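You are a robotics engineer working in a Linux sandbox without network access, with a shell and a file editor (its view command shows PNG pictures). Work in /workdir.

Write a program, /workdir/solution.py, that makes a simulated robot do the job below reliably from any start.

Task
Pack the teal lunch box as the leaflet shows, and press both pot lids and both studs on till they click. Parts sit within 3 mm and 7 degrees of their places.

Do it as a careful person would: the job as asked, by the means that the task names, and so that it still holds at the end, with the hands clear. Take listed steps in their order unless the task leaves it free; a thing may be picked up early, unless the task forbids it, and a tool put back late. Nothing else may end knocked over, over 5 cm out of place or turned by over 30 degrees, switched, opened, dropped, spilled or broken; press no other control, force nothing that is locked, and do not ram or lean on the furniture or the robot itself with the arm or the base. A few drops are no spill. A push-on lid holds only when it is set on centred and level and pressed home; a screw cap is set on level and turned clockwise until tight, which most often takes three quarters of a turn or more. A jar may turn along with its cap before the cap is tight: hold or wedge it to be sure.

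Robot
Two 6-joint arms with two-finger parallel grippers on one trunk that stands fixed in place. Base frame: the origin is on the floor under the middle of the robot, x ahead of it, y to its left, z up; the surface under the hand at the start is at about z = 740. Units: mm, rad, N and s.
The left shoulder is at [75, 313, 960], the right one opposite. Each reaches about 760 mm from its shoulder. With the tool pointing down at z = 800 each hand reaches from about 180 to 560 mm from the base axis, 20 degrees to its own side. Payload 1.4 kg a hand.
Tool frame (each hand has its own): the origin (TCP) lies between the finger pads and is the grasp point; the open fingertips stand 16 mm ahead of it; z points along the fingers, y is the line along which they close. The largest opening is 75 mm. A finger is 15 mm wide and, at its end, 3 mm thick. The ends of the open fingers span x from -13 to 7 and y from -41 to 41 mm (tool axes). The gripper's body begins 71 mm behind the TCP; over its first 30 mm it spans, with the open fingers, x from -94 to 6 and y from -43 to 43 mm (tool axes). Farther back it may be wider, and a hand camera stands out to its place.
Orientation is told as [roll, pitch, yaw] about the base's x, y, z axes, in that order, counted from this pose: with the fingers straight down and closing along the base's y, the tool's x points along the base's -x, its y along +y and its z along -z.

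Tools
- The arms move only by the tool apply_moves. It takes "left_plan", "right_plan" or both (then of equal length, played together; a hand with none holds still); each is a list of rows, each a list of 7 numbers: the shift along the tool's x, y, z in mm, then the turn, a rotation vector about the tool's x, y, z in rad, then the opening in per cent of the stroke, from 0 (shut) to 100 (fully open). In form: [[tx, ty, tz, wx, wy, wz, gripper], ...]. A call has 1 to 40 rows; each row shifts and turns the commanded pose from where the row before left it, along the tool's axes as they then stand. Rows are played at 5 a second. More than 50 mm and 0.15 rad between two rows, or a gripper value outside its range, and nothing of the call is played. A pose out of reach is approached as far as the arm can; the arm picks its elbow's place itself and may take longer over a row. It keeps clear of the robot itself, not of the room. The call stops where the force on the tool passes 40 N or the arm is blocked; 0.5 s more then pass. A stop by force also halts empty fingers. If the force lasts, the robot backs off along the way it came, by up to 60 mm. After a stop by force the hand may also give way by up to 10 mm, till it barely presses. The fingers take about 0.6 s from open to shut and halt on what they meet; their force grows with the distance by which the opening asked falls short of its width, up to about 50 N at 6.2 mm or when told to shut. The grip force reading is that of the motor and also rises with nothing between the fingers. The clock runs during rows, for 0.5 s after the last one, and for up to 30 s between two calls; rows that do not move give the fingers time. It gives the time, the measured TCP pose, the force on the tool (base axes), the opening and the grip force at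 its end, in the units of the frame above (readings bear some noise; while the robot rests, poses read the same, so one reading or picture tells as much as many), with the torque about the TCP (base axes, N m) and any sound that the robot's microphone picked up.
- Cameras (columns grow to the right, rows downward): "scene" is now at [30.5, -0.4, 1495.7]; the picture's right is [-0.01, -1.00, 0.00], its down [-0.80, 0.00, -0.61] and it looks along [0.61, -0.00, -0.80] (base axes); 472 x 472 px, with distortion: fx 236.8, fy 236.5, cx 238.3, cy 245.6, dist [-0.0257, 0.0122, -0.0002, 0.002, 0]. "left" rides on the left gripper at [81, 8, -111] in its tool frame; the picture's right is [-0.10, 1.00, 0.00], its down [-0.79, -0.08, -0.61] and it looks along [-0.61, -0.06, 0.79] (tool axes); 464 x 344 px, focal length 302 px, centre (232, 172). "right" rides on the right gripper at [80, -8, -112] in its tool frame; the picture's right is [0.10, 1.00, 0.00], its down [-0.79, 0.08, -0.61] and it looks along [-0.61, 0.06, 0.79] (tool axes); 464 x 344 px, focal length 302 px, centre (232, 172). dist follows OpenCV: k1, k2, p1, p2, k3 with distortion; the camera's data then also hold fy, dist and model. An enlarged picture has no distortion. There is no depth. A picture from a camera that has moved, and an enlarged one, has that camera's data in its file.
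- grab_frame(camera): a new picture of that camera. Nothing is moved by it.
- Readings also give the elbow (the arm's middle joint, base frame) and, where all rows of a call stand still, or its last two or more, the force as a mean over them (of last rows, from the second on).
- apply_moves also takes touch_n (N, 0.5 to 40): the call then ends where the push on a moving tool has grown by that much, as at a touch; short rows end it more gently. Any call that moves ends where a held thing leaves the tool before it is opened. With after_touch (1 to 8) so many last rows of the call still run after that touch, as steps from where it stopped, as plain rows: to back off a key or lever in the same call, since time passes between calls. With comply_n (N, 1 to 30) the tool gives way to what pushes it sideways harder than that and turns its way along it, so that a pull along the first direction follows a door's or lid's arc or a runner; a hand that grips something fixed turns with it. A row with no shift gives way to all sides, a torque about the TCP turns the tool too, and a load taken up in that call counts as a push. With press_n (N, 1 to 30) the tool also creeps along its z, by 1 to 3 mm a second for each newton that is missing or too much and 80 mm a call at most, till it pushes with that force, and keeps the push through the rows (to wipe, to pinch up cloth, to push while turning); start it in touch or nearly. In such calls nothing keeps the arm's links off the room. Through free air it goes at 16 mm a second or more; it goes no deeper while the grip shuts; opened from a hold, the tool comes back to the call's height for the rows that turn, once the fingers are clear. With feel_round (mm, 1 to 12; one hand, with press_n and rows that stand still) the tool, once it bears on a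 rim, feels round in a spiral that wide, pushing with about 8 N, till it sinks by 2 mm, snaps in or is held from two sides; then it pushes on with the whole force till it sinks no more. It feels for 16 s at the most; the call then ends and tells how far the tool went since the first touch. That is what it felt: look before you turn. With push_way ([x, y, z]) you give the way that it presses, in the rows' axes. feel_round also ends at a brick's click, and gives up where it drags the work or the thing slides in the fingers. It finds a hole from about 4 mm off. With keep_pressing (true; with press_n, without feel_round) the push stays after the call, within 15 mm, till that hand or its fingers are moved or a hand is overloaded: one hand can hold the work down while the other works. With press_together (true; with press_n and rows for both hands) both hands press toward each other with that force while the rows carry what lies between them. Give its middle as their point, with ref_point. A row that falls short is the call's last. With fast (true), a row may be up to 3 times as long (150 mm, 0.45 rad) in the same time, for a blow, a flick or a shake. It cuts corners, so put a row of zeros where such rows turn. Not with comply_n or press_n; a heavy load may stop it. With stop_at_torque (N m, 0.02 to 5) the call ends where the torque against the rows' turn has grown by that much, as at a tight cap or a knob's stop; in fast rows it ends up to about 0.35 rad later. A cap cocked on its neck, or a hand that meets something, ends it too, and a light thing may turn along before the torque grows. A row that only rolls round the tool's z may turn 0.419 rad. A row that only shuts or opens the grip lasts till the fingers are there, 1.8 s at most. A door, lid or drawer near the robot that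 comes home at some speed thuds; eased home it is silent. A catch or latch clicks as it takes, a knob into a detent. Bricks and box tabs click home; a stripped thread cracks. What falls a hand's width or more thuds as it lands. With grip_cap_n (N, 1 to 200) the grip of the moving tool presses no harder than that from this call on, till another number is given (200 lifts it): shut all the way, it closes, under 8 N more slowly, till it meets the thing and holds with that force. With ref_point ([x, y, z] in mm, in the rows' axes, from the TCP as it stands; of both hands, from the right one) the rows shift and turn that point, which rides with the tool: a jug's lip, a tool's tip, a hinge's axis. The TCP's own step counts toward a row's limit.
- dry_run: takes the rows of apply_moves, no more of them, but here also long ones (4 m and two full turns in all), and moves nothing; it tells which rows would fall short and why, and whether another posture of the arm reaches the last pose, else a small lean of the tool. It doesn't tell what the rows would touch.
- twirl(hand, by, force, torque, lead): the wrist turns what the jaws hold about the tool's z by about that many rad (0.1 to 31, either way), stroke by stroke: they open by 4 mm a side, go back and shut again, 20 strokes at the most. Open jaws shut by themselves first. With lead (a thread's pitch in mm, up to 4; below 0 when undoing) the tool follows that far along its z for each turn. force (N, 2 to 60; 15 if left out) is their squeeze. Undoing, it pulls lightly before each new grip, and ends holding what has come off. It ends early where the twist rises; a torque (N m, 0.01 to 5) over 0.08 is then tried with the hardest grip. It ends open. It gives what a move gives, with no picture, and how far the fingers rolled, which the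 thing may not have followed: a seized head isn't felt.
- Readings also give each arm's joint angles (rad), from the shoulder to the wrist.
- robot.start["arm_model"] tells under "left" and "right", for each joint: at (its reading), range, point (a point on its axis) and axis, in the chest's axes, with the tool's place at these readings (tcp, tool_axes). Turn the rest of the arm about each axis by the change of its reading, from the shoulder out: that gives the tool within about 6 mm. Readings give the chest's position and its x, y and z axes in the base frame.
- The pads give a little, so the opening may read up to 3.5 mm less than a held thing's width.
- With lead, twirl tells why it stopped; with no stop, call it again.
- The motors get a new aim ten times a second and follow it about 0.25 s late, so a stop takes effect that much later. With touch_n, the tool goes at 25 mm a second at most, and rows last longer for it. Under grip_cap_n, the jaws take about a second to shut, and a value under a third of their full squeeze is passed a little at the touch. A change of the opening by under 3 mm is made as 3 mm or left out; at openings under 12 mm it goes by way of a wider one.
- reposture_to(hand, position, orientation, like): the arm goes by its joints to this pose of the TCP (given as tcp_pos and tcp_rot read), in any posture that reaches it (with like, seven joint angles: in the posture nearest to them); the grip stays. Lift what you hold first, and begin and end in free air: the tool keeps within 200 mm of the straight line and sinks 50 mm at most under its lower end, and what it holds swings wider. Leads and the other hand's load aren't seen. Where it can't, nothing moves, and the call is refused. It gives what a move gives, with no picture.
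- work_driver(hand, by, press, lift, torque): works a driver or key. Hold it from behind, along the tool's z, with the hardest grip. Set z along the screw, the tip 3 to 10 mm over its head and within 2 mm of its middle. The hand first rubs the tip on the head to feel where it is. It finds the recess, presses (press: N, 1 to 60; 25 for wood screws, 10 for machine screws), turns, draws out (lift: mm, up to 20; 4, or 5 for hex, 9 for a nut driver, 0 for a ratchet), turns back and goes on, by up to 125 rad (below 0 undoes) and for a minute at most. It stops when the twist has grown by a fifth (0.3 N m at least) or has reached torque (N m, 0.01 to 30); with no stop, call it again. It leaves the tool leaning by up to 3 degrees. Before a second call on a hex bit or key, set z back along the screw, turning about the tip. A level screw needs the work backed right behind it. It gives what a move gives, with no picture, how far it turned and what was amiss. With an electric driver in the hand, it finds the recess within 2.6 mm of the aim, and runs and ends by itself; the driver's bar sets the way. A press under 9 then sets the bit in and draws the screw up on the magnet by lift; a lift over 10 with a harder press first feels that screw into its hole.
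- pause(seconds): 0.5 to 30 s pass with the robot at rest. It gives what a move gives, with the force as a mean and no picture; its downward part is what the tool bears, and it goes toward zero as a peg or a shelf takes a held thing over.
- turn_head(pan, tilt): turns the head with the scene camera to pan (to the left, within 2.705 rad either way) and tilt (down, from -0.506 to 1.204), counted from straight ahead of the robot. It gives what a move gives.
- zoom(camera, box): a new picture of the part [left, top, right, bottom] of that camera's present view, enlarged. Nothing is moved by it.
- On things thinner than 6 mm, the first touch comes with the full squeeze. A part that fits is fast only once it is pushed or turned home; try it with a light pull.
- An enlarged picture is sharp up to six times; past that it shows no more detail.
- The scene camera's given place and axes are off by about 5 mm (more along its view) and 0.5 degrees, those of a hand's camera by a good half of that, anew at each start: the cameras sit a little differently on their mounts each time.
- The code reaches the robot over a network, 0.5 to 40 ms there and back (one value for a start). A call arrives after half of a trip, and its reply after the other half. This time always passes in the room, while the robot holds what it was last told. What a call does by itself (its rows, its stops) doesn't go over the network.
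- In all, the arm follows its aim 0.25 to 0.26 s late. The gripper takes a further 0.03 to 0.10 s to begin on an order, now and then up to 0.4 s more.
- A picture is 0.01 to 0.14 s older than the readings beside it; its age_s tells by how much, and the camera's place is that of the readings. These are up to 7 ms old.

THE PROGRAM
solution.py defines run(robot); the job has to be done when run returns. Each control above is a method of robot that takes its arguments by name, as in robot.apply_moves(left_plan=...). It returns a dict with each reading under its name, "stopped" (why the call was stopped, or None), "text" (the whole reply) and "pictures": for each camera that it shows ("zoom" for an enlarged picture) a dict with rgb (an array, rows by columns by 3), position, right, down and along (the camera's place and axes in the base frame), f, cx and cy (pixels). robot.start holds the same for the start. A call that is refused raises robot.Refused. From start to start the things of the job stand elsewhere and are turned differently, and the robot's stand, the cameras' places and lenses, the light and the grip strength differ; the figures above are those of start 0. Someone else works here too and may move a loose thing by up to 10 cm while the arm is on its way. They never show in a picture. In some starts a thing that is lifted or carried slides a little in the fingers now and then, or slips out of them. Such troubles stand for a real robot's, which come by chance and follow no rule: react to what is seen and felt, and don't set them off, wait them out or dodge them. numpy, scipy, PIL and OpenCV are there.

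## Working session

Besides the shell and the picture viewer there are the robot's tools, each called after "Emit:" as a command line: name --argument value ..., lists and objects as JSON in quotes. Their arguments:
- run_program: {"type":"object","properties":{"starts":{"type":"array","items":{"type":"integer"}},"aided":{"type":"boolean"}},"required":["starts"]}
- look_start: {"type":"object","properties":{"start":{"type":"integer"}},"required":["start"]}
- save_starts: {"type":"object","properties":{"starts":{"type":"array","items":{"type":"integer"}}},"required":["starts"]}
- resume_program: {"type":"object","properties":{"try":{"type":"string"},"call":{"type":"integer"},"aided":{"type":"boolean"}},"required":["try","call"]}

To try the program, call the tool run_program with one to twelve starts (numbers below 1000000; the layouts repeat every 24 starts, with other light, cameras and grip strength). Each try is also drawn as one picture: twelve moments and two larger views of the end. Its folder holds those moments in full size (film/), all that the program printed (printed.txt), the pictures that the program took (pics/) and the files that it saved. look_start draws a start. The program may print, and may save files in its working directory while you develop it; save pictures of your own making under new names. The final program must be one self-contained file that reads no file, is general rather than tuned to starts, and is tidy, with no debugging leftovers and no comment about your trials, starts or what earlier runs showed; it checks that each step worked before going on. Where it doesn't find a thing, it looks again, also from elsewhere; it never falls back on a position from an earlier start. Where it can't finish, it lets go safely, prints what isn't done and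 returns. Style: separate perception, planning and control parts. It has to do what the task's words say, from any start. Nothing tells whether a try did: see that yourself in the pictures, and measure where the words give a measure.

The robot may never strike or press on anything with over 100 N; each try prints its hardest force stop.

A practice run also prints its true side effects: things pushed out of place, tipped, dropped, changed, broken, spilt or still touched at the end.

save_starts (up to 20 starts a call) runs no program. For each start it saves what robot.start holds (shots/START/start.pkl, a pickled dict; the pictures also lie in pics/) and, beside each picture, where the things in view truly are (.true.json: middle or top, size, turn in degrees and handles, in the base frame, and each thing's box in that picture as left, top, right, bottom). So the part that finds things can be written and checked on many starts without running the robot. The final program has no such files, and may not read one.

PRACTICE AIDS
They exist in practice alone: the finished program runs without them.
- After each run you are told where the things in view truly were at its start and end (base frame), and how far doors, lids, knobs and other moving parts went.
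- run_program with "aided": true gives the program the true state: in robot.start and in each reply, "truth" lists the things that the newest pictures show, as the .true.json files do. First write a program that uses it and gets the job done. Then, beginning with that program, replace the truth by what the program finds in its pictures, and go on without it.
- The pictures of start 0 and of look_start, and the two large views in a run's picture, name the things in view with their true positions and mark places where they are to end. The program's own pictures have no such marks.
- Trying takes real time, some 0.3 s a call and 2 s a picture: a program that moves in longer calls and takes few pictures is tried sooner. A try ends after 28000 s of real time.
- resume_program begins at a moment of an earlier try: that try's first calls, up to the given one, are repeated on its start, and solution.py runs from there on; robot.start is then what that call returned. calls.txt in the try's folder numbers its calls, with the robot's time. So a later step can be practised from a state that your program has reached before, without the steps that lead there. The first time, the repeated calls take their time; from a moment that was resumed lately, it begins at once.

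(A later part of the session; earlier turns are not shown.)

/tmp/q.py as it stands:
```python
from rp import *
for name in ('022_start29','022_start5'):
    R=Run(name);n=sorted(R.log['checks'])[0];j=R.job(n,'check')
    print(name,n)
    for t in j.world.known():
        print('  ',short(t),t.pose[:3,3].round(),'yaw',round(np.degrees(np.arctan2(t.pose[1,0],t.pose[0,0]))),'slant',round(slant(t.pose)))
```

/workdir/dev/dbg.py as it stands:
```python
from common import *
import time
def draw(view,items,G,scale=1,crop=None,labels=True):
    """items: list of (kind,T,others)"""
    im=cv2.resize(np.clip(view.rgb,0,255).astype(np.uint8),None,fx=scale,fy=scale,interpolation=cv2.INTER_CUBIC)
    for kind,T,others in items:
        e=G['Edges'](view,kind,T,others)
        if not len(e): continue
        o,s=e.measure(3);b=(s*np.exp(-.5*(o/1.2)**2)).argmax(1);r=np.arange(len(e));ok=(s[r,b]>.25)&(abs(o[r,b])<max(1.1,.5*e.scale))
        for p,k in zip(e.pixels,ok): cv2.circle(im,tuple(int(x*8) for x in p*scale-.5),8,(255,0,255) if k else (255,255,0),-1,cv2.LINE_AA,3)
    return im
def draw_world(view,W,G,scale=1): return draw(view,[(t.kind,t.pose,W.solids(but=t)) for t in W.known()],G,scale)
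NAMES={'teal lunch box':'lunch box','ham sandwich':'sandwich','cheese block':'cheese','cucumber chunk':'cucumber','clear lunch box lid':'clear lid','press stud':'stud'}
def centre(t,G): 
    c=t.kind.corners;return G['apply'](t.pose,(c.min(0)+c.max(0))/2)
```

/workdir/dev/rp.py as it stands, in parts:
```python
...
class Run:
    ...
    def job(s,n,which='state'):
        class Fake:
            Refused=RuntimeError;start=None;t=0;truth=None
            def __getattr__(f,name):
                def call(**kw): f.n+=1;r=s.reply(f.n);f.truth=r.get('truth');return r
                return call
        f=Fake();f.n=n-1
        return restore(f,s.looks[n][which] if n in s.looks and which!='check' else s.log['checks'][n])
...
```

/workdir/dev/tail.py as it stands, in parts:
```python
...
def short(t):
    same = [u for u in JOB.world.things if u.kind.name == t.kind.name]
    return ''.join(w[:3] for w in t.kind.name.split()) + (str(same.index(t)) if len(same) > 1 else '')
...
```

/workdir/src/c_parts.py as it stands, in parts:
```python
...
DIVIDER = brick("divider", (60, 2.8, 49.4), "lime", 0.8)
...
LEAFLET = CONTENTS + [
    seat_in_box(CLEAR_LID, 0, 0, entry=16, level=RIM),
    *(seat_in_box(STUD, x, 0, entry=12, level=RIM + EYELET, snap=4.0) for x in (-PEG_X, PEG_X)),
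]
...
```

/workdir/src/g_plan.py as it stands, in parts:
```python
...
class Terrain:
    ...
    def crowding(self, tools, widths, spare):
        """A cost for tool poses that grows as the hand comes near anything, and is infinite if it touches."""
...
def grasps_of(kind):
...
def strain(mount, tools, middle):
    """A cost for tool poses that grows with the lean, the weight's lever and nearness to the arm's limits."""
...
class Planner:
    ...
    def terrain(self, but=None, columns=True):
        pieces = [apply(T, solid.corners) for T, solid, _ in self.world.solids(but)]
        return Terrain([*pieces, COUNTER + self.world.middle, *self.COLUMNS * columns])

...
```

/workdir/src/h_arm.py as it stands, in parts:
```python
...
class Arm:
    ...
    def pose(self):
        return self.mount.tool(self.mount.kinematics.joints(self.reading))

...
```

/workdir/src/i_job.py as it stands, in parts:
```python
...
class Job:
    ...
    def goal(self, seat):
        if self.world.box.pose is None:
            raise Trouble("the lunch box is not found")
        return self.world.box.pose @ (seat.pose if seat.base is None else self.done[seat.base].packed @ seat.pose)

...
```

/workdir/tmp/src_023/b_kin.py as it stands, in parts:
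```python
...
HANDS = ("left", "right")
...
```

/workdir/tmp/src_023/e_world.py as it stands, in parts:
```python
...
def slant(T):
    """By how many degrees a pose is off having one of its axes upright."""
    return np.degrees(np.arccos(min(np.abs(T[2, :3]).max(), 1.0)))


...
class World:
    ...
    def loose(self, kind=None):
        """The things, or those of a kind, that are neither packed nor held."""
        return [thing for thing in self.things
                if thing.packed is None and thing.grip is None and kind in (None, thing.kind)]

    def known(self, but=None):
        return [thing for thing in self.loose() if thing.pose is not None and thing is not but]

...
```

```bash
cd /workdir && cat src/h_arm.py src/i_job.py
```

```text
# ----------------------------------------------------------------------------------------------
# Control: one arm
# ----------------------------------------------------------------------------------------------

class Trouble(Exception):
    """A step went otherwise than planned."""


class Arm:
    """Moves one tool to true poses."""

    STILL = np.zeros(6)
    ASIDES = np.array([(0, 0, 0), (0.7, 0.9, 0), (-0.7, -0.9, 0), (-0.9, 0.6, 0.6), (0.9, -0.6, -0.6),
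                       (0, 1.8, 0), (0, -1.8, 0)])  # mm along the load's x and y, and degrees about the upright

    def __init__(self, robot, hand):
        self.robot, self.hand, self.load, self.opening = robot, hand, None, STROKE
        self.clicked = False
        self.note(robot.start)
        self.aim, self.doubt = self.reading, 1.0  # the commanded pose, and its variance over that of the arm's lag
        self.given_eye = inverse(self.reading) @ given_pose(robot.start["pictures"][hand])
        self.mount = ArmMount(hand, self.given_eye)
        side = 1 if hand == "left" else -1
        self.park = shift(190, 520 * side, 1020) @ spin(EZ, 35 * side) @ pose(DOWN)

    def note(self, reply):
        R = Rotation.from_euler("xyz", reply[self.hand + "_tcp_rot"]).as_matrix()
        self.reading, self.width = pose(R @ DOWN, reply[self.hand + "_tcp_pos"]), reply[self.hand + "_gripper_width"]
        self.force = reply[self.hand + "_ft_force"]
        self.clicked |= any(sound in str(reply.get("heard")) for sound in ("snap", "click"))

    @property
    def pose(self):
        return self.mount.tool(self.mount.kinematics.joints(self.reading))

    @property
    def gape(self):
        """How far the fingers are apart; the pads give a little on what they hold."""
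        return self.width + (self.load is not None)

    def play(self, steps, free=False, **options):
        """Run steps of the tool at the present opening. In free air, the readings tell where the aim lies."""
        for first in range(0, len(steps), 40):
            rows = [[*map(float, step), float(100 * self.opening / STROKE)] for step in steps[first:first + 40]]
            try:
                reply = self.robot.apply_moves(**{self.hand + "_plan": rows}, **options)
            except self.robot.Refused as refusal:
                raise Trouble(f"a move was refused: {refusal}") from refusal
            self.note(reply)
            for row in rows:
                self.aim = self.aim @ nudged(np.eye(4), np.array(row[:6]))
            if reply["stopped"] or gap(self.aim, self.reading)[0] > (15 if free else 70):
                self.aim, self.doubt = self.reading, 9.0
            elif free:
                gain = self.doubt / (self.doubt + 1)
                self.aim, self.doubt = between(self.aim, self.reading, gain), gain + 0.15
            if reply["stopped"] and not options:
                raise Trouble(f"the {self.hand} arm was stopped: {reply['stopped']}")
            if "out of reach" in reply["text"]:
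                self.aim, self.doubt = self.reading, 9.0
                raise Trouble(f"the {self.hand} arm does not reach there")
        return reply

    def move(self, *stretches, stride=45.0, rest=0, free=True):
        """Pass through stretches of poses, each in even rows of at most stride mm."""
        path = [self.aim]
        for stretch in stretches:
            poses = path[-1:] + [self.mount.reading(T) for T in stretch]
            lengths = [max(gap(A, B)[0] / stride, gap(A, B)[1] / 7.5) + 1e-6 for A, B in itertools.pairwise(poses)]
            run = np.r_[0, np.cumsum(lengths)]
            if run[-1] > 0.05 or stretch is stretches[-1]:
                marks = np.linspace(0, run[-1], 1 + int(np.ceil(run[-1])))[1:]
                for index in np.interp(marks, run, np.arange(len(poses))):
                    before = min(int(index), len(poses) - 2)
                    path.append(between(poses[before], poses[before + 1], index - before))
        steps = [difference(inverse(A) @ B, np.eye(4)) for A, B in itertools.pairwise(path)]
        return self.play(steps + [self.STILL] * rest, free)

    def lowest(self, T):
        """The points of the load, or else of the pads, that are lowest with the tool at T."""
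        if self.load is None:
            return np.array([(x, y * self.gape, PINCH) for x in (-10, 10) for y in (-0.5, 0.5)])
        points = apply(self.load.grip, self.load.kind.corners)
        heights = apply(T, points)[:, 2]
        return points[heights < heights.min() + 4]

    def lag(self, T):
        """Where the lowest points are, from where T has them."""
        points = self.lowest(T)
        return apply(self.pose, points) - apply(T, points)

    def miss(self, T, height_counts=0.5):
        return np.linalg.norm(self.lag(T) * (1, 1, height_counts), axis=1).max()

    def height(self, T):
        return self.lag(T)[:, 2].mean()

    def settle(self, T, tolerance, stride=25.0):
        """Go straight to a pose, and correct until the readings are within the tolerance."""
        for _ in range(4):
            if self.miss(T) < tolerance:
                break
            self.move([T], stride=stride)

    def lower(self, T, level, entry):
        """Go down from a level over T, in short steps about the entry. Tells whether the load got well in."""
        while level > -1 and self.height(T) < level + (5.5 if self.force[2] > 3 else 9):
            step = min(11 if level < entry - 10 and self.height(T) < level + 3 else 4, level + 2)
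            level -= step
            self.move([raised(T, level)], stride=step / 1.9, free=False)
        return self.height(T) < max(3.5, 0.37 * entry)

    def insert(self, T, entry, scatter):
        """Lower a close-fitting load to T; where it lands on an edge, try a little aside. Tells whether it is down."""
        for count, (x, y, yaw) in enumerate(self.ASIDES * (scatter, scatter, 1)):
            middle = T @ self.load.grip
            aside = nudged(middle, np.r_[middle[:3, :2] @ (x, y), 0, 0, np.radians(yaw)]) @ inverse(self.load.grip)
            level = self.height(T)
            if count:
                self.move([raised(aside, level + 3)], stride=6, free=False)
            if self.lower(aside, level, entry):
                return True
        return False

    def open(self, opening):
        self.opening = min(opening, STROKE)
        self.play([self.STILL])

    def shut(self, squeeze):
        self.opening, self.clicked = 0.0, False
        self.play([self.STILL], grip_cap_n=squeeze)
        self.play([self.STILL])

    def press(self, T):
        """Bear down below T, harder step by step, till something clicks; then ease off. Tells whether it clicked."""
        with contextlib.suppress(Trouble):  # a stop by force ends the push
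            for depth in (*range(4, 24, 4), *range(26, 60, 6)):
                if not self.clicked and self.force[2] < 30:
                    self.move([raised(T, -depth)], stride=2 + depth // 24, free=False)
        self.move([raised(T, max(self.height(T), 0) + 0.5)], stride=8, free=False)
        return self.clicked
# ----------------------------------------------------------------------------------------------
# Control: the job, step by step
# ----------------------------------------------------------------------------------------------

class Job:
    ATTEMPTS = 10  # for any one step

    def __init__(self, robot):
        self.robot, self.world = robot, World()
        self.arms = {hand: Arm(robot, hand) for hand in HANDS}
        self.eyes = Eyes(robot, self.world)
        self.planner = Planner(self.world, {hand: arm.mount for hand, arm in self.arms.items()})
        self.done = {}  # seat: the thing that is in it
        self.leeway = dict.fromkeys(LEAFLET, 1.8)  # mm, for a part that nothing guides; it grows with each try

    def do(self):
        """Tells whether all seats were filled; either way the hands end empty and clear."""
        finished = (self.persist(self.prepare) and all(self.persist(self.fill, seat) for seat in CONTENTS)
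                    and self.persist(self.review) and all(self.persist(self.fill, seat) for seat in LEAFLET))
        self.persist(self.retire)
        return finished

    def persist(self, step, *arguments):
        """Repeat a step till it tells that it has worked."""
        troubled = False
        for _ in range(self.ATTEMPTS):
            try:
                if troubled:
                    self.recover()
                troubled = False
                if step(*arguments):
                    return True
            except Trouble as trouble:
                print(f"Trying again: {trouble}")
                troubled = True
        return False

    def recover(self):
        """Get both hands clear of all things, and empty unless they are seen to hold their load; then look anew."""
        for arm in self.arms.values():
            if arm.load is None and not arm.opening:
                arm.open(arm.width + 10)
            self.rise(arm)
            if arm.load is not None and arm.width < min(3.0, arm.load.width - 4):
                arm.load.lose(arm.pose)
                arm.load = None
            if arm.load is not None and arm.load not in self.eyes.look(arm):
                self.put_aside(arm)
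        self.survey()

    def retire(self):
        for arm in self.arms.values():
            if arm.load is not None:
                self.put_aside(arm)
        self.clear()
        return True

    # Getting about

    def travel(self, arm, goal):
        """Bring the hand above a pose, clear of all things."""
        if arm.load is None:
            arm.opening = STROKE
        arm.move(*self.planner.route(arm.hand, arm.pose, goal, arm.load), rest=1)

    def rise(self, arm):
        arm.move(self.planner.route(arm.hand, arm.pose, arm.pose, arm.load)[0], stride=18)

    def clear(self, but=None):
        for arm in self.arms.values():
            if arm is not but and gap(arm.pose, arm.park)[0] > 60:
                self.travel(arm, arm.park)

    def use(self, hand):
        self.clear(but=self.arms[hand])
        return self.arms[hand]

    def use_nearer(self, point):
        return self.use("left" if point[1] > 0 else "right")

    # Looking

    def prepare(self):
        """Find the things, and learn the arms' errors from the box. Tells whether that stood still meanwhile."""
        box = self.world.box
        self.world.forget()
        for arm in self.arms.values():
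            arm.mount.forget()
        self.eyes.face_table()
        self.survey()
        before = box.pose
        if before is None or not all(self.calibrate(self.use(hand)) for hand in reversed(HANDS)):
            return False
        self.survey()
        if box.pose is None or np.any(np.array(gap(box.pose, before)) > (6.0, 3.0)):
            return False
        self.scout(self.world.things)
        return True

    def calibrate(self, arm):
        """Tells whether the hand has seen the box from several sides."""
        views = (self.regard(arm, self.world.box.pose[:3, 3], 250, roll, gauge=True) for roll in (0.0, 1.2, -1.2))
        return sum(self.world.box in seen for seen in views) >= 2

    def survey(self):
        self.clear()
        self.eyes.survey()

    def regard(self, arm, point, distance, roll=0.0, gauge=False):
        """Look at a point with a hand's camera. Gives the known things that are seen."""
        viewpoint = self.planner.viewpoint(arm.hand, point, distance, roll)
        if viewpoint is None:
            return set()
        self.travel(arm, viewpoint)
        return self.eyes.look(arm, gauge)

    def scout(self, things):
        """Search the table with the hands' cameras while any of the things is lost."""
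        spots = [thing.spot for thing in things if thing.pose is None and thing.spot is not None]
        for point in spots + self.planner.lookouts():
            if any(thing.pose is None for thing in things):
                self.regard(self.use_nearer(point), point, 280)
                self.world.search(self.eyes.last, self.world.lost())

    def find(self, thing, hints):
        """Look for a thing that the last picture did not bear out: in that picture, then from elsewhere."""
        thing.lose(hints[0].pose)
        self.world.search(self.eyes.last, [thing], hints=hints)
        if thing.pose is None:
            self.regard(self.use_nearer(thing.spot), thing.spot, 260)
            self.world.search(self.eyes.last, [thing], hints=hints)
        if thing.pose is not None:
            self.eyes.missed.discard(thing)

    def review(self):
        """Look at the loose food once more, and count it as not yet packed till it is found to sit right."""
        for seat in [seat for seat in self.done if not seat.entry]:
            self.world.unpack(self.done.pop(seat))
            self.allow(seat)
        self.clear()
        self.eyes.inspect(self.world.box)
        for thing in [thing for thing, fit in self.eyes.fits.items() if thing.kind.soft and fit.quality < 0.35]:
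            self.find(thing, [Guess(thing.pose, LYING_LEVEL, 0.15)])
        return True

    def watch(self, arm, *things):
        """Look, and make sure that the load and those things are seen, and that nothing has gone from its place."""
        seen = self.eyes.look(arm)
        self.eyes.missed |= set(things) - seen - self.eyes.unclear
        if arm.load not in seen:
            raise Trouble(f"the {arm.load} is not seen in the fingers")
        if self.eyes.missed:
            raise Trouble(f"the {next(iter(self.eyes.missed))} is not where it was")

    # Filling a seat

    def goal(self, seat):
        if self.world.box.pose is None:
            raise Trouble("the lunch box is not found")
        return self.world.box.pose @ (seat.pose if seat.base is None else self.done[seat.base].packed @ seat.pose)

    def fill(self, seat):
        """Bring a part one leg nearer to a seat. Tells whether one is in it."""
        if not self.filled(seat):
            self.carry(seat)
        return self.filled(seat)

    def filled(self, seat):
        for thing in self.world.loose(seat.kind):
            if seat not in self.done and (thing.clicked if seat.snap else self.sits(thing, seat)):
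                thing.pose = thing.pose if self.sits(thing, seat) else self.goal(seat)
                self.world.pack(thing)
                self.done[seat], self.eyes.unclear = thing, set()
        return seat in self.done

    def sits(self, thing, seat):
        if thing.pose is None:
            return False
        distance, angle = gap(thing.pose, thing.kind.likest(self.goal(seat), thing.pose))
        return distance < (4.0 if seat.entry else self.leeway[seat]) and angle < 5.0

    def allow(self, seat):
        self.leeway[seat] = min(self.leeway[seat] + 0.2, 2.8)

    def carry(self, seat):
        arm, direct = next((arm for arm in self.arms.values() if arm.load is not None), None), True
        if arm is None:
            thing, leg = self.choose(seat)
            arm, direct = self.use(leg.hand), leg.direct and not (seat.snap and abs(leg.skew) > 8)
            if not self.take(arm, thing, leg):
                return
        turned = self.planner.put_down(arm.hand, arm.load, self.goal(seat)) if direct else None
        if turned is None or not self.put_in(arm, seat, turned):
            spot, handover = self.planner.change_of_grip(arm.hand, arm.load, self.goal(seat))
            if handover is None:
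                self.set_down(arm, spot)
            else:
                self.hand_over(arm, handover)

    def choose(self, seat):
        """The part that is best taken for a seat, and how."""
        free = self.world.loose(seat.kind)
        if self.eyes.missed or any(thing.pose is None for thing in free):
            self.survey()
        if all(thing.pose is None for thing in free):
            self.scout(free[:1])
        legs = [(thing, self.planner.first_leg(thing, self.goal(seat))) for thing in free if thing.pose is not None]
        legs = [(thing, leg) for thing, leg in legs if leg is not None]
        if not legs:
            raise Trouble(f"no {seat} is found that can be taken")
        return min(legs, key=lambda item: item[1].cost)

    def take(self, arm, thing, leg):
        """Pick a thing up; but not if, from near by, it lies otherwise than was planned for."""
        planned = thing.pose
        self.travel(arm, leg.tool(planned))
        if thing not in self.eyes.look(arm):
            self.find(thing, [Guess(planned, LYING_LEVEL, 0.15)])
            return False
        if self.eyes.missed or max(gap(thing.pose, planned)) > 10:
            return False
        target = leg.tool(thing.pose)
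        arm.opening = self.planner.opening(target, leg.width + leg.spare, thing, least=6)
        arm.settle(within_reach(arm.mount, raised(target, arm.height(target) - 8)), 2.0)
        self.seize(arm, thing, leg)
        up = (arm.pose @ thing.grip @ inverse(thing.pose))[:3, 2]
        arm.move([shift(*12 * up) @ arm.pose], stride=6)
        self.rise(arm)
        self.watch(arm)
        return True

    def seize(self, arm, thing, leg):
        """From just short of a thing, bring the fingers about it and shut them."""
        target = leg.tool(thing.pose)
        arm.move([target], stride=12)
        arm.settle(target, 1.5)
        if apply(thing.pose, thing.kind.corners)[:, 2].max() < self.world.ground(thing.pose[:3, 3]) + 6:
            arm.move([raised(target, -5)], stride=3, free=False)  # a plate lies so low that the tips must touch down
        lag = nudged(np.eye(4), difference(inverse(target) @ arm.pose, np.eye(4)) * (1, 0, 1, 0, 1, 0))
        arm.shut(thing.kind.squeeze)
        swing = leg.swing * np.clip((arm.width + 1.5 - leg.width) / (leg.spare + 1e-6), 0, 1)  # as much as is left
        grip = inverse(askew(thing.pose @ leg.grasp, 0, swing) @ lag) @ thing.pose
        if leg.skew:
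            arm.move([tipped(thing, arm.pose, grip)], stride=4, free=False)
        if not leg.width - (15 if thing.kind.soft else 5.5) < arm.width < leg.width + 3 + leg.spare:
            raise Trouble(f"the fingers did not close on the {thing}")
        aslant = thing.kind is DIVIDER or slant(thing.pose) > 2 or leg.spare > 0
        thing.grip, thing.spread, thing.width, arm.load = grip, HELD + TURNED * aslant, leg.width, thing

    def hand_over(self, giver, leg):
        """Pass the load to the other hand, in the air."""
        thing, taker = giver.load, self.arms[leg.hand]
        self.travel(giver, leg.offer)
        self.watch(giver)
        grip = thing.grip
        self.travel(taker, giver.pose @ grip @ leg.grasp @ shift(0, 0, -BACK_OFF))
        thing.pose, thing.spread, thing.grip = giver.pose @ grip, OFFERED, None
        try:
            for distance in (55, 25):
                taker.settle(thing.pose @ leg.grasp @ shift(0, 0, -distance), 2.0)
                if thing not in self.eyes.look(taker, partner=giver):
                    raise Trouble(f"the {thing} is not seen by the hand that is to take it")
            taker.open(leg.width + PASSING + 2)
            self.seize(taker, thing, leg)
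        finally:
            keeper, other = (giver, taker) if taker.load is None else (taker, giver)
            if keeper is giver:
                thing.grip, thing.spread = grip, HELD + TURNED
            other.load = None
            other.open(max(other.opening, other.width + PASSING))
            other.move([other.pose @ shift(0, 0, -BACK_OFF)], stride=12)
        self.clear(but=taker)
        self.watch(taker)

    def put_aside(self, arm):
        self.set_down(arm, self.planner.change_of_grip(arm.hand, arm.load, arm.load.pose)[0])

    def set_down(self, arm, spot):
        """Put the load on a free spot of the table; with none, back where it was taken."""
        spot = None if spot is None else self.planner.put_down(arm.hand, arm.load, spot)
        spot = arm.load.pose if spot is None else spot
        self.travel(arm, spot @ inverse(arm.load.grip))
        self.eyes.look(arm)
        target = spot @ inverse(arm.load.grip)
        arm.settle(raised(target, 8), 2.0)
        arm.move([raised(target, 0.5)], stride=4, free=False)
        self.let_go(arm, spot[2, 3])

    def put_in(self, arm, seat, turned):
        """Bring the load into its seat and let it go. Tells whether it went in."""
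        thing, above = arm.load, seat.entry + 5 if seat.entry else 36

        def target(height=0.0):
            return raised(thing.kind.likest(self.goal(seat), turned) @ inverse(thing.grip), height)

        self.travel(arm, turned @ inverse(thing.grip))
        self.watch(arm, self.world.box)
        arm.settle(target(arm.height(target()) - 6), 2.0)
        for scatter in (1.0, 1.5, 2.0):
            arm.move([target(above)], stride=12)
            self.watch(arm)
            arm.settle(target(above), 1.5)
            if arm.insert(target(seat.snap), seat.entry - seat.snap, scatter) if seat.entry else self.place(arm, target):
                thing.clicked = seat.snap > 0 and arm.press(target())
                self.allow(seat)
                self.let_go(arm, self.goal(seat)[2, 3])
                return True
            thing.spread = HELD + TURNED
        self.rise(arm)
        return False

    def place(self, arm, target):
        """Lower a load with room about it to its target, by sight. Tells whether it is down."""
        arm.move([target(1.5)], stride=8, free=False)
        if arm.height(target()) > 6.5:
            return False
        for tolerance in (0.8, 0.9, 1.0, 1.2, 1.5):
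            self.eyes.look(arm, grip=False)
            if arm.miss(target(1.5), 0.2) < tolerance:
                break
            free = arm.height(target()) > 1.0
            arm.move([target(9)], [target(1.5)], stride=8, free=free)  # the joints stick on a short way, but not in a hop
        return True

    def let_go(self, arm, level):
        """Open the fingers, rise, and see how the thing lies; its origin should be at that level."""
        thing = arm.load
        left_at = arm.pose @ thing.grip
        resting = raised(levelled(left_at), level - left_at[2, 3])
        thing.pose, thing.spread, thing.grip, arm.load = resting, LET_GO, None, None
        arm.open(self.planner.opening(arm.pose, thing.width, thing, least=4))
        self.rise(arm)
        self.clear()
        if thing not in self.eyes.inspect(thing) and not thing.clicked:
            self.find(thing, [Guess(resting, LYING_LEVEL, 0.15), Guess(left_at, LYING_ANYHOW, 0.05)])


def run(robot):
    job = Job(robot)
    if not job.do():
        print("Not done:", ", ".join(str(seat) for seat in LEAFLET if seat not in job.done))
```

```bash
cd /workdir && cat dev/tail.py build.py dev/q.py dev/sum.sh dev/tr.sh dev/ed.py dev/rp.py
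```

```text
# ---- development only ----
import pickle, time, base64, traceback, re, zlib
np.set_printoptions(precision=1, suppress=True, linewidth=200)
TRACE, CALLS, LOOKS, CHECKS = [], [], {}, {}
JOB = None
SLIP, SLIPS = [None], {}
def say(*a): TRACE.append(' '.join(map(str, a)))
def short(t):
    same = [u for u in JOB.world.things if u.kind.name == t.kind.name]
    return ''.join(w[:3] for w in t.kind.name.split()) + (str(same.index(t)) if len(same) > 1 else '')
class Spy:
    def __init__(s, robot, n=0): s.robot, s.n, s.start, s.Refused, s.t, s.truth = robot, n, robot.start, robot.Refused, 0, None
    def __getattr__(s, name):
        def call(**kw):
            r = None
            if name == 'apply_moves' and SLIP[0] is not None:
                h = 'left' if 'left_plan' in kw else 'right'; arm = JOB.arms[h]; rows = kw[h + '_plan']
                if arm.load is not None and rows[0][6] == 0:
                    if SLIP[0] < len(rows):
                        k = SLIP[0]; SLIP[0] = None; wide = min(100, (arm.load.width + 7) / .75)
                        s.robot.apply_moves(**{h + '_plan': rows[:k] + [x[:6] + [wide] for x in rows[k:k + 3]]})
                        r = s.robot.apply_moves(**{h + '_plan': [[0] * 7] * 2}); r['stopped'] = 'TEST DROP'
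                    else: SLIP[0] -= len(rows)
            r = r or getattr(s.robot, name)(**kw); s.n += 1
            d = {k: v for k, v in r.items() if k != 'pictures'}
            d.update(call=name, kw=kw, n=s.n, pictures={c: {k: v for k, v in p.items() if k != 'rgb'} for c, p in r.get('pictures', {}).items()})
            if r.get('pictures'): s.truth = r.get('truth')
            CALLS.append(d); s.t = r.get('time', s.t)
            if name == 'apply_moves':
                h = 'left' if 'left_plan' in kw else 'right'; o = {k: v for k, v in kw.items() if not k.endswith('_plan') and k != 'push_way'}
                extra = [l for l in r['text'].split('\n') if l.strip() and not re.match(r'(time|left|right|chest|head pan|.*stops so far)', l) and l != r['stopped']]
                if o or extra or r['stopped']: say(f'   #{s.n} {r["time"]}s', o, 'w', r[h + '_gripper_width'], 'g', r[h + '_grasp_force'], 'F', r[h + '_ft_force'], 'STOP ' + r['stopped'] if r['stopped'] else '', ' | '.join(extra)[:420])
            return r
        return call
def snapshot(j):
    T = j.world.things
    return pickle.loads(pickle.dumps(dict(things=[{k: v for k, v in vars(t).items() if k != 'kind'} for t in T],
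        mounts={h: {k: v for k, v in vars(a.mount).items() if k != 'kinematics'} for h, a in j.arms.items()},
        arms={h: {**{k: v for k, v in vars(a).items() if k not in ('robot', 'mount', 'load')}, 'load': None if a.load is None else T.index(a.load)} for h, a in j.arms.items()},
        over=None if j.eyes.overview is None else (j.eyes.overview.rgb.shape, j.eyes.overview.focal, j.eyes.overview.centre, j.eyes.overview.pose), leeway=list(j.leeway.values()),
        unclear=[T.index(t) for t in j.eyes.unclear], head=vars(j.eyes.head), tints=j.eyes.tints, done={LEAFLET.index(s): T.index(t) for s, t in j.done.items() if t in T},
        start={**{k: v for k, v in j.robot.start.items() if k.endswith(('_tcp_pos', '_tcp_rot', '_width'))}, 'pictures': {c: {k: v for k, v in p.items() if k != 'rgb'} for c, p in j.robot.start['pictures'].items()}})))
def restore(robot, S):
    global JOB
    S = pickle.loads(pickle.dumps(S)); robot.start = {**S['start'], 'left_ft_force': [0, 0, 0], 'right_ft_force': [0, 0, 0]}; JOB = j = Job(robot); T = j.world.things
    for t, d in zip(T, S['things']): vars(t).update(d)
    for h, a in j.arms.items():
        vars(a.mount).update(S['mounts'][h]); vars(a).update(S['arms'][h]); a.load = None if a.load is None else T[a.load]
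    vars(j.eyes.head).update(S['head']); j.eyes.tints = S['tints']; j.done = {LEAFLET[s]: T[t] for s, t in S['done'].items()}
    if S.get('over'): j.eyes.overview = View(np.zeros(S['over'][0], np.uint8), *S['over'][1:])
    j.leeway.update(zip(LEAFLET, S.get('leeway', [])))
    for t, d in zip(T, S['things']):
        if t.grip is not None and 'taken' in d: t.spread = HELD
    j.eyes.unclear = {T[k] for k in S.get('unclear', [])}; j.world.assemble()
    return j
def wrap(cls, name):
    def deco(f):
        old = getattr(cls, name); setattr(cls, name, lambda self, *a, **k: f(old, self, *a, **k))
    return deco
def deg(d): return np.r_[d[:3], np.degrees(d[3:])]
@wrap(World, 'follow')
def _(old, w, view, mount, things):
    before = {t: t.pose for t in things}; c = mount.camera(mount.state); fits = old(w, view, mount, things)
    TRACE[-1] += ' cam%.1f/%.1f ' % gap(view.pose, c) + ' '.join(f'{short(t)}:{f.quality * 100:.0f}' + (f'n{f.count}' if f.quality < .5 else '') + ('d%.0f' % gap(t.pose, before[t])[0] if gap(t.pose, before[t])[0] > 1.5 else '') for t, f in fits.items() if f.count >= 10)
    return fits
@wrap(Eyes, 'follow_load')
def _(old, e, view, tool, thing, w):
    g = thing.grip; FITS.clear(); r = old(e, view, tool, thing, w); TRACE[-1] += f' held[{r} {"/".join(FITS)} {deg(difference(thing.grip, g))}]'; return r
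FITS = []; _best = best_fit
def best_fit(*a): f = _best(*a); FITS.append('%.0f' % (f.quality * 100)); return f
@wrap(Eyes, 'look')
def _(old, e, arm, *a, **k):
    n = e.robot.n + 1; LOOKS[n] = dict(state=snapshot(JOB), hand=arm.hand, k={x: getattr(y, 'hand', y) for x, y in k.items()}); say(f'  look#{n} {arm.hand[0]}'); t = time.process_time(); i = len(TRACE) - 1
    r = old(e, arm, *a, **k); LOOKS[n]['after'] = snapshot(JOB)
    if time.process_time() - t > 1: TRACE[i] += ' (%.1fs)' % (time.process_time() - t)
    if arm.load is not None: TRACE[i] += error(arm.load, arm.pose @ arm.load.grip)
    return r
NAMES = {'teal lunch box': 'lunch box', 'ham sandwich': 'sandwich', 'cheese block': 'cheese', 'cucumber chunk': 'cucumber', 'clear lunch box lid': 'clear lid', 'press stud': 'stud'}
BOXTRUE = [None]
def middle(t, T): c = (BOX if t is JOB.world.box else t.kind).corners; return apply(T, (c.min(0) + c.max(0)) / 2)
def error(t, T):
    """estimate minus truth, both from the box's middle, in the base's axes"""
    truth = getattr(JOB.robot, 'truth', None)
    if not isinstance(truth, list) or T is None or JOB.world.box.pose is None: return ''
    box = [u for u in truth if u['name'] == 'teal lunch box']; BOXTRUE[0] = box[0] if box else BOXTRUE[0]
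    same = [u for u in truth if NAMES.get(u['name'], u['name']) == t.kind.name]
    if not same or BOXTRUE[0] is None: return ''
    rel = middle(t, T) - middle(JOB.world.box, JOB.world.box.pose); u = min(same, key=lambda u: np.linalg.norm(rel - np.array(u['centre']) + BOXTRUE[0]['centre']))
    return f' ERR{rel - np.array(u["centre"]) + BOXTRUE[0]["centre"]} tilt {slant(T):.0f}/{u["tilt"]}'
@wrap(Eyes, 'inspect')
def _(old, e, thing):
    n = e.robot.n + 1; LOOKS[n] = dict(state=snapshot(JOB), hand='scene', thing=e.world.things.index(thing)); say(f'  inspect#{n}'); r = old(e, thing); TRACE[-1] += error(thing, thing.pose); return r
@wrap(Job, 'review')
def _(old, j):
    say('== review'); r = old(j)
    for t in j.world.known():
        if t.kind.soft: s = min((s for s in LEAFLET if s.kind is t.kind), key=lambda s: gap(j.goal(s), t.pose)[0]); TRACE[-1] += f' | {short(t)} {(inverse(j.goal(s)) @ t.pose)[:2, 3]}'
    return r
@wrap(Eyes, 'survey')
def _(old, e):
    n = e.robot.n + 1; LOOKS[n] = dict(state=snapshot(JOB), hand='scene'); say(f'  survey#{n}'); t = time.process_time(); r = old(e); LOOKS[n]['after'] = snapshot(JOB)
    say('   lost:', [short(t) for t in e.world.lost()], '%.1fs' % (time.process_time() - t)); return r
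@wrap(World, 'search')
def _(old, w, view, things, *a, **k):
    lost = [t for t in things if t.pose is None]; old(w, view, things, *a, **k)
    if 0 < len(lost) < 4: say('   search', [(short(t), None if t.pose is None else t.pose[:3, 3].round()) for t in lost])
@wrap(Job, 'carry')
def _(old, j, seat):
    SLIP[0] = SLIPS.pop(LEAFLET.index(seat), None); CHECKS[j.robot.n] = snapshot(j); say(f'== {LEAFLET.index(seat)} {seat} @{j.robot.n} t={j.robot.t}'); save(); return old(j, seat)
@wrap(Job, 'take')
def _(old, j, arm, thing, leg):
    say(f'  take {short(thing)} {arm.hand} at {thing.pose[:3, 3].round()} w{leg.width:.0f} lean{np.degrees(np.arccos(-(thing.pose @ leg.grasp)[2, 2])):.0f} skew{leg.skew}/{leg.swing} cost{leg.cost:.1f}', '' if leg.direct else 'VIA')
    return old(j, arm, thing, leg)
@wrap(Job, 'put_in')
def _(old, j, arm, seat, turned):
    thing = arm.load; r = old(j, arm, seat, turned)
    if r and thing.pose is not None: G = thing.kind.likest(j.goal(seat), thing.pose); B = inverse(j.world.box.pose); say('  sits', j.sits(thing, seat), deg(difference(B @ thing.pose, B @ G)))
    return r
@wrap(Job, 'recover')
def _(old, j):
    loads = [a.load for a in j.arms.values() if a.load is not None]; old(j)
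    for t in loads:
        true = [(u['centre'], u['tilt']) for u in (j.robot.truth or []) if NAMES.get(u['name'], u['name']) == t.kind.name]
        say('  RECOVERED', short(t), 'held' if t.grip is not None else None if t.pose is None else f'{t.pose[:3, 3].round()} {slant(t.pose):.0f}{error(t, t.pose)}', true if t.pose is None else '')
@wrap(Job, 'scout')
def _(old, j, things):
    if any(t.pose is None for t in things): say('  SCOUT', [short(t) for t in things if t.pose is None])
    return old(j, things)
@wrap(Trouble, '__init__')
def _(old, t, *a): say('  TROUBLE', *a); old(t, *a)
@wrap(Arm, 'settle')
def _(old, a, T, tol, **k):
    n = a.robot.n; r = old(a, T, tol, **k)
    if a.robot.n - n > 2 or a.miss(T) > tol: say(f'   settle x{a.robot.n - n} miss {a.miss(T):.1f}/{tol}')
    return r
@wrap(Arm, 'press')
def _(old, a, T):
    say('   press'); a.watch = T; r = old(a, T); a.watch = None; TRACE[-1] += f' -> {r}'; return r
@wrap(Arm, 'insert')
def _(old, a, T, *p):
    n = len(CALLS); say('   insert'); a.watch = T; r = old(a, T, *p); a.watch = None; TRACE[-1] += f' -> {r}'; return r
@wrap(Job, 'place')
def _(old, j, a, target):
    say('   place'); i = len(TRACE) - 1; r = old(j, a, target)
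    say(f'   -> {r} lag', a.lag(target()).mean(0)); return r
@wrap(Arm, 'lower')
def _(old, a, *p):
    r = old(a, *p); TRACE[-1] += '' if r else ' X'; return r
@wrap(Planner, 'change_of_grip')
def _(old, p, *a):
    r = old(p, *a); say('  stopover', None if r[0] is None else r[0][:3, 3].round(), '' if r[1] is None else f'HANDOVER w{r[1].width:.0f} cost{r[1].cost:.1f}'); return r
@wrap(Arm, 'move')
def _(old, a, *p, **k):
    r = old(a, *p, **k); T = getattr(a, 'watch', None)
    if T is not None:
        P = a.lowest(T).mean(0); d = apply(a.pose, P) - apply(T, P)
        TRACE[-1] += ' %.0f>%.1f(%.1f,%.1f)F%.0f' % (a.height(T) + (a.aim - a.reading)[2, 3], a.height(T), d[0], d[1], r[a.hand + '_ft_force'][2])
    return r
def save():
    open('trace.txt', 'w').write('\n'.join(TRACE) + '\n'); pickle.dump(dict(calls=CALLS, looks=LOOKS, checks=CHECKS), open('log.pkl', 'wb'))
@wrap(Job, 'prepare')
def _(old, j):
    r = old(j)
    if r and EXTRA:
        arm = j.use('left'); T = shift(680, j.world.box.pose[1, 3] + 25, 905) @ spin(EY, -66) @ pose(DOWN); j.travel(arm, T); arm.move([T]); j.robot.grab_frame(camera='left')
        for v in (20, 70, 120):
            for u in (90, 160, 230, 300): j.robot.zoom(camera='left', box=[u, v, u + 78, v + 58])
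    return r
def run(robot):
    global JOB
    spy = Spy(robot, RESUME[0] if RESUME else 0)
    if DROPS:
        rng = np.random.default_rng(int(abs(robot.start['pictures']['scene']['position'][0]) * 1000)); seats = [k for k in (ONLY or range(16)) if k not in (9, 10) and k < UPTO]
        SLIPS.update({int(k): int(rng.integers(3, 19)) for k in rng.permutation(seats)[:DROPS]}); say('drops', SLIPS)
    try:
        if RESUME: job = restore(spy, pickle.loads(zlib.decompress(base64.b64decode(RESUME[1]))))
        else: JOB = job = Job(spy)
        if RESUME: job.prepare = lambda: True
        unpack = job.world.unpack; job.world.unpack = lambda t: unpack(t) if t in job.world.things else None
        if UPTO < 14 or ONLY or RESUME and len(job.done) > 13: job.review = lambda: True
        job.done.update({s: Thing(s.kind) for k, s in enumerate(LEAFLET) if s not in job.done and (k >= UPTO or ONLY and k not in ONLY)})
        old = job.persist; job.ATTEMPTS = 4; failed = []
        def persist(step, *a):
            if a and a[0] in failed: job.done[a[0]] = Thing(a[0].kind, packed=a[0].pose)
            r = old(step, *a)
            if not r and a and len(failed) < 3: say('GIVE UP', a[0]); failed.append(a[0]); print('GAVE UP', a[0]); old(job.retire); job.done[a[0]] = Thing(a[0].kind, packed=a[0].pose); return True
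            return r
        job.persist = persist
        if not job.do(): say('END NOT DONE'); print('Not done:', [str(s) for s in LEAFLET if s not in job.done])
    except Exception as e:
        say('END', traceback.format_exc()[-900:]); print('Not done:', repr(e))
    finally:
        say('time', spy.t, 'cpu', round(time.process_time())); save()
"""build.py [final] [upto=N] [resume=RUN:CALL]"""
import sys,glob,pickle,base64,zlib
A=dict((a.split('=')+[1])[:2] for a in sys.argv[1:])
s=''.join(open(f).read().strip('\n')+'\n\n\n' for f in ['src/_head.py']+sorted(glob.glob('src/[a-z]_*.py'))).strip('\n')+'\n'
if 'final' not in A:
    R=None
    if 'resume' in A:
        run,n=A['resume'].split(':');S=pickle.load(open(f'runs/{run}/log.pkl','rb'))['checks'][int(n)]
        R=(int(n),base64.b64encode(zlib.compress(pickle.dumps(S))).decode())
    s+=open('dev/tail.py').read()+f'DROPS={A.get("drops",0)}\nEXTRA={A.get("extra",0)}\nUPTO={A.get("upto",99)}\nONLY=[{A.get("only","")}]\nRESUME={R!r}\n'
open('solution.py','w').write(s);compile(s,'solution.py','exec');print(len(s.split('\n')),'lines')
from rp import *
for name,n,seat in (('025_start25',61,1),('025_start33',40,0)):
    R=Run(name);j=R.job(n,'check');P=j.planner;G=grasps_of(DIVIDER)
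    print(name,[(short(t),t.pose[:3,3].round(),round(slant(t.pose))) for t in j.world.known() if t.kind in (DIVIDER,) or t is j.world.box])
    for t in j.world.loose(DIVIDER):
        ter=P.terrain(but=t);d=P.rate(DIVIDER,j.goal(LEAFLET[seat]),ter,OPEN_TO_LEAVE).min(axis=1)[0];s=P.rate(DIVIDER,t.pose,ter,OPEN_TO_TAKE).min(axis=1)[0]
        for w in (60,2.8):
            k=np.flatnonzero(G.widths==w);print(short(t),w,'take',np.isfinite(s[k]).sum(),s[k].min().round(1),'put',np.isfinite(d[k]).sum(),d[k].min().round(1),'both',(s+d+G.costs)[k].min().round(1))
        leg=P.first_leg(t,j.goal(LEAFLET[seat]));print('  ',leg and (leg.hand,leg.width,round(leg.cost,1),leg.direct,leg.skew,leg.swing))
#!/bin/bash
# sum.sh RUN... : one line per carry
for r in "$@"; do echo "#### $r"; python3 - $r <<'P'
import sys,re
out=[]
for l in open(f'/workdir/runs/{sys.argv[1]}/trace.txt'):
    l=l.rstrip()
    if l.startswith('=='): out.append('\n'+re.sub(r'^== | t=.*','',l)+':')
    elif l.startswith('  take'): m=re.search(r'(left|right) at (\[.*\]) (w\d+) lean(\d+) skew(\S+) cost(\S+) ?(VIA)?',l);out.append(f" {m[1][0]} {m[3]} L{m[4]}"+('' if m[5]=='0/0' else ' s'+m[5])+(' VIA' if m[7] else ''))
    elif l.startswith('   insert'): out.append(' X'*l.count(' X')+('' if 'True' in l[-6:] else ' insFAIL'))
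    elif l.startswith('   press') or 'heard' in l and '>' in l:
        F=re.findall(r'F(-?\d+)',l)
        if 'heard' in l: out.append(f' snapF{F[0]}')
        if l.endswith('False'): out.append(' NOSNAP '+' '.join(F))
    elif l.startswith('  sits'): v=[float(x) for x in re.findall(r'-?\d+\.\d*',l)];out.append(f" {'ok' if 'True' in l else 'OFF'}({v[0]},{v[1]}"+(f',z{v[2]}' if abs(v[2])>.6 else '')+(f',a{max(map(abs,v[3:]))}' if max(map(abs,v[3:]))>1.5 else '')+')')
    elif l.startswith('  inspect') and '|' in l: out.append(' '+l[l.index('|'):])
    elif re.search('RECOV|TROUBLE|GIVE|SCOUT|HANDOVER|search (?!...lunbox)|END|^time|thud|Error|lost: \\[.[a-z]',l): out.append(' {'+l.strip()[:150]+'}')
    elif 'held[False' in l: out.append(' heldFalse#'+re.search(r'#(\d+)',l)[1])
    elif 'held[True' in l:
        v=[float(x) for x in re.findall(r'-?\d+\.\d*',re.search(r'held\[True \S+ \[(.*?)\]',l)[1])]
        if max(map(abs,v))>4: out.append(' slid#'+re.search(r'#(\d+)',l)[1]+str(v).replace(' ',''))
print(''.join(out).strip().replace('\n',' ## '))
P
done
#!/bin/bash
# tr.sh RUN [width] [from-seat] : trace without looks that went well
awk -v s="== ${3:-0} " 'index($0,s)==1{p=1} p' /workdir/runs/$1/trace.txt | grep -v "^  File\|^     \|^$\|survey#\|lost: \[\]" | awk '!/look#/ || /False/ || /lunbox:[0-3]?[0-9]n[0-9][0-9]/' | grep -v "grip_cap_n\|settle x" | sed 's/cam[0-9./]* //; s/fooboa:[0-9nd]* *//; s/lidboa:[0-9nd]* *//' | cut -c1-${2:-260}
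def edit(f,*pairs):
    f='/workdir/'+f;s=open(f).read()
    for a,b in pairs:
        if isinstance(a,tuple): i=s.index(a[0]);a=s[i:s.index(a[1],i+1)] if a[1] else s[i:]
        assert a in s,(f,a[:70]); s=s.replace(a,b)
    open(f,'w').write(s)
"""replay tools: rp.py RUN n n ... [redo] -> overlay of looks in tmp/a.png"""
from dbg import *
load_src(*[os.path.basename(f)[:-3] for f in sorted(glob.glob('/workdir/src/[a-z]_*.py'))],g=globals())
exec(open('/workdir/dev/tail.py').read())
class Run:
    def __init__(s,name):
        s.dir='/workdir/runs/'+name;s.log=pickle.load(open(s.dir+'/log.pkl','rb'));s.calls={c['n']:c for c in s.log['calls']};s.looks=s.log['looks']
        s.files=sorted(f for f in glob.glob(s.dir+'/pics/*.png') if not os.path.basename(f).startswith('000'))
        ns=[n for n,c in s.calls.items() if c['pictures']];s.file=dict(zip(ns,s.files[-len(ns):]))
    def reply(s,n):
        c=dict(s.calls[n]);c['pictures']={k:{**p,'rgb':cv2.imread(s.file[n])[:,:,::-1].copy()} for k,p in c['pictures'].items()};return c
    def job(s,n,which='state'):
        class Fake:
            Refused=RuntimeError;start=None;t=0;truth=None
            def __getattr__(f,name):
                def call(**kw): f.n+=1;r=s.reply(f.n);f.truth=r.get('truth');return r
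                return call
        f=Fake();f.n=n-1
        return restore(f,s.looks[n][which] if n in s.looks and which!='check' else s.log['checks'][n])
    def redo(s,n):
        j=s.job(n);h=s.looks[n]['hand']
        if 'thing' in s.looks[n]: j.eyes.inspect(j.world.things[s.looks[n]['thing']]);v=j.eyes.last
        elif h=='scene':
            got=[];old=j.eyes.enlarged;j.eyes.enlarged=lambda *a: got.append(old(*a)) or got[-1];j.eyes.survey();v=got[0]
        else: j.eyes.look(j.arms[h],**{x:j.arms.get(y,y) for x,y in s.looks[n]['k'].items()});v=j.eyes.last
        return j,v
    def overlay(s,n,scale=1):
        j,v=s.redo(n);h=s.looks[n]['hand'];W=j.world;items=[(t.kind,t.pose,W.solids(but=t)) for t in W.known()]
        im=draw(v,items,globals(),scale)
        if h!='scene':
            a=j.arms[h];tool=v.pose@inverse(a.mount.eye)
            if a.load is not None or s.looks[n]['k'].get('gauge'):
                v2=View(im.astype(np.float32) if scale==1 else cv2.resize(im,None,fx=1/scale,fy=1/scale,interpolation=cv2.INTER_AREA).astype(np.float32),v.focal,v.centre,v.pose);v2.rgb=v.rgb
                if a.load is not None: v2.in_the_way=v.in_the_way[:-len(a.load.kind.solids)];it=(a.load.kind,tool@a.load.grip,W.solids())
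                else: it=(FINGERTIPS,tool,[])
                i2=draw(v2,[it],globals(),scale);base=draw(v2,[],globals(),scale);m=(i2!=base).any(2);im[m]=i2[m]
        return im
if __name__=='__main__':
    R=Run(sys.argv[1]);ns=[int(a) for a in sys.argv[2:] if a.isdigit()];o=dict(a.split('=') for a in sys.argv[2:] if '=' in a)
    show([R.reply(n)['pictures'].popitem()[1]['rgb'] if 'raw' in sys.argv else R.overlay(n,int(o.get('s',1))) for n in ns],cols=int(o.get('c',3)),labels=ns)
    if 'v' in sys.argv: print('\n'.join(TRACE))
```

```bash
cd /workdir/dev && export OMP_NUM_THREADS=1 && cat > q.py <<'E'
from rp import *
for name,n,seat in (('025_start25',61,1),('025_start33',40,0)):
    R=Run(name);j=R.job(n,'check');P=j.planner;G=grasps_of(DIVIDER)
    print(name,[(short(t),t.pose[:3,3].round(),round(slant(t.pose))) for t in j.world.known() if t.kind in (DIVIDER,) or t is j.world.box])
    t=j.world.loose(DIVIDER)[0]
    ter=P.terrain(but=t);goal=j.goal(LEAFLET[seat])
    tools=((goal@DIVIDER.symmetries)[:,None]@G.poses).reshape(-1,4,4);W=np.tile(G.widths,4)
    for hand in HANDS:
        s=strain(P.mounts[hand],tools,goal[:3,3]);c=ter.crowding(tools,W,1.0)
        k=W==60
        print(hand,k.sum(),np.isfinite(s[k]).sum(),np.isfinite(c[k]).sum(),np.isfinite((s+c)[k]).sum())
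    print(goal.round(1))
E
python3 q.py
```

```text
025_start25 [('lunbox', array([512.,  10., 740.]), 0), ('div0', array([622., 202., 775.]), 2), ('div2', array([586., 203., 775.]), 3)]
left 240 12 0 0
right 240 14 0 0
[[ -0.    1.   -0.  535.6]
 [ -1.   -0.   -0.    0.5]
 [ -0.    0.    1.  768.7]
 [  0.    0.    0.    1. ]]
025_start33 [('lunbox', array([518., -44., 740.]), 0), ('div0', array([637., 159., 775.]), 1), ('div1', array([601., 157., 775.]), 1), ('div2', array([569., 157., 775.]), 2)]
left 240 22 0 0
right 240 14 0 0
[[ -0.    1.    0.  518.5]
 [ -1.   -0.   -0.   30.6]
 [ -0.   -0.    1.  768.7]
 [  0.    0.    0.    1. ]]
```

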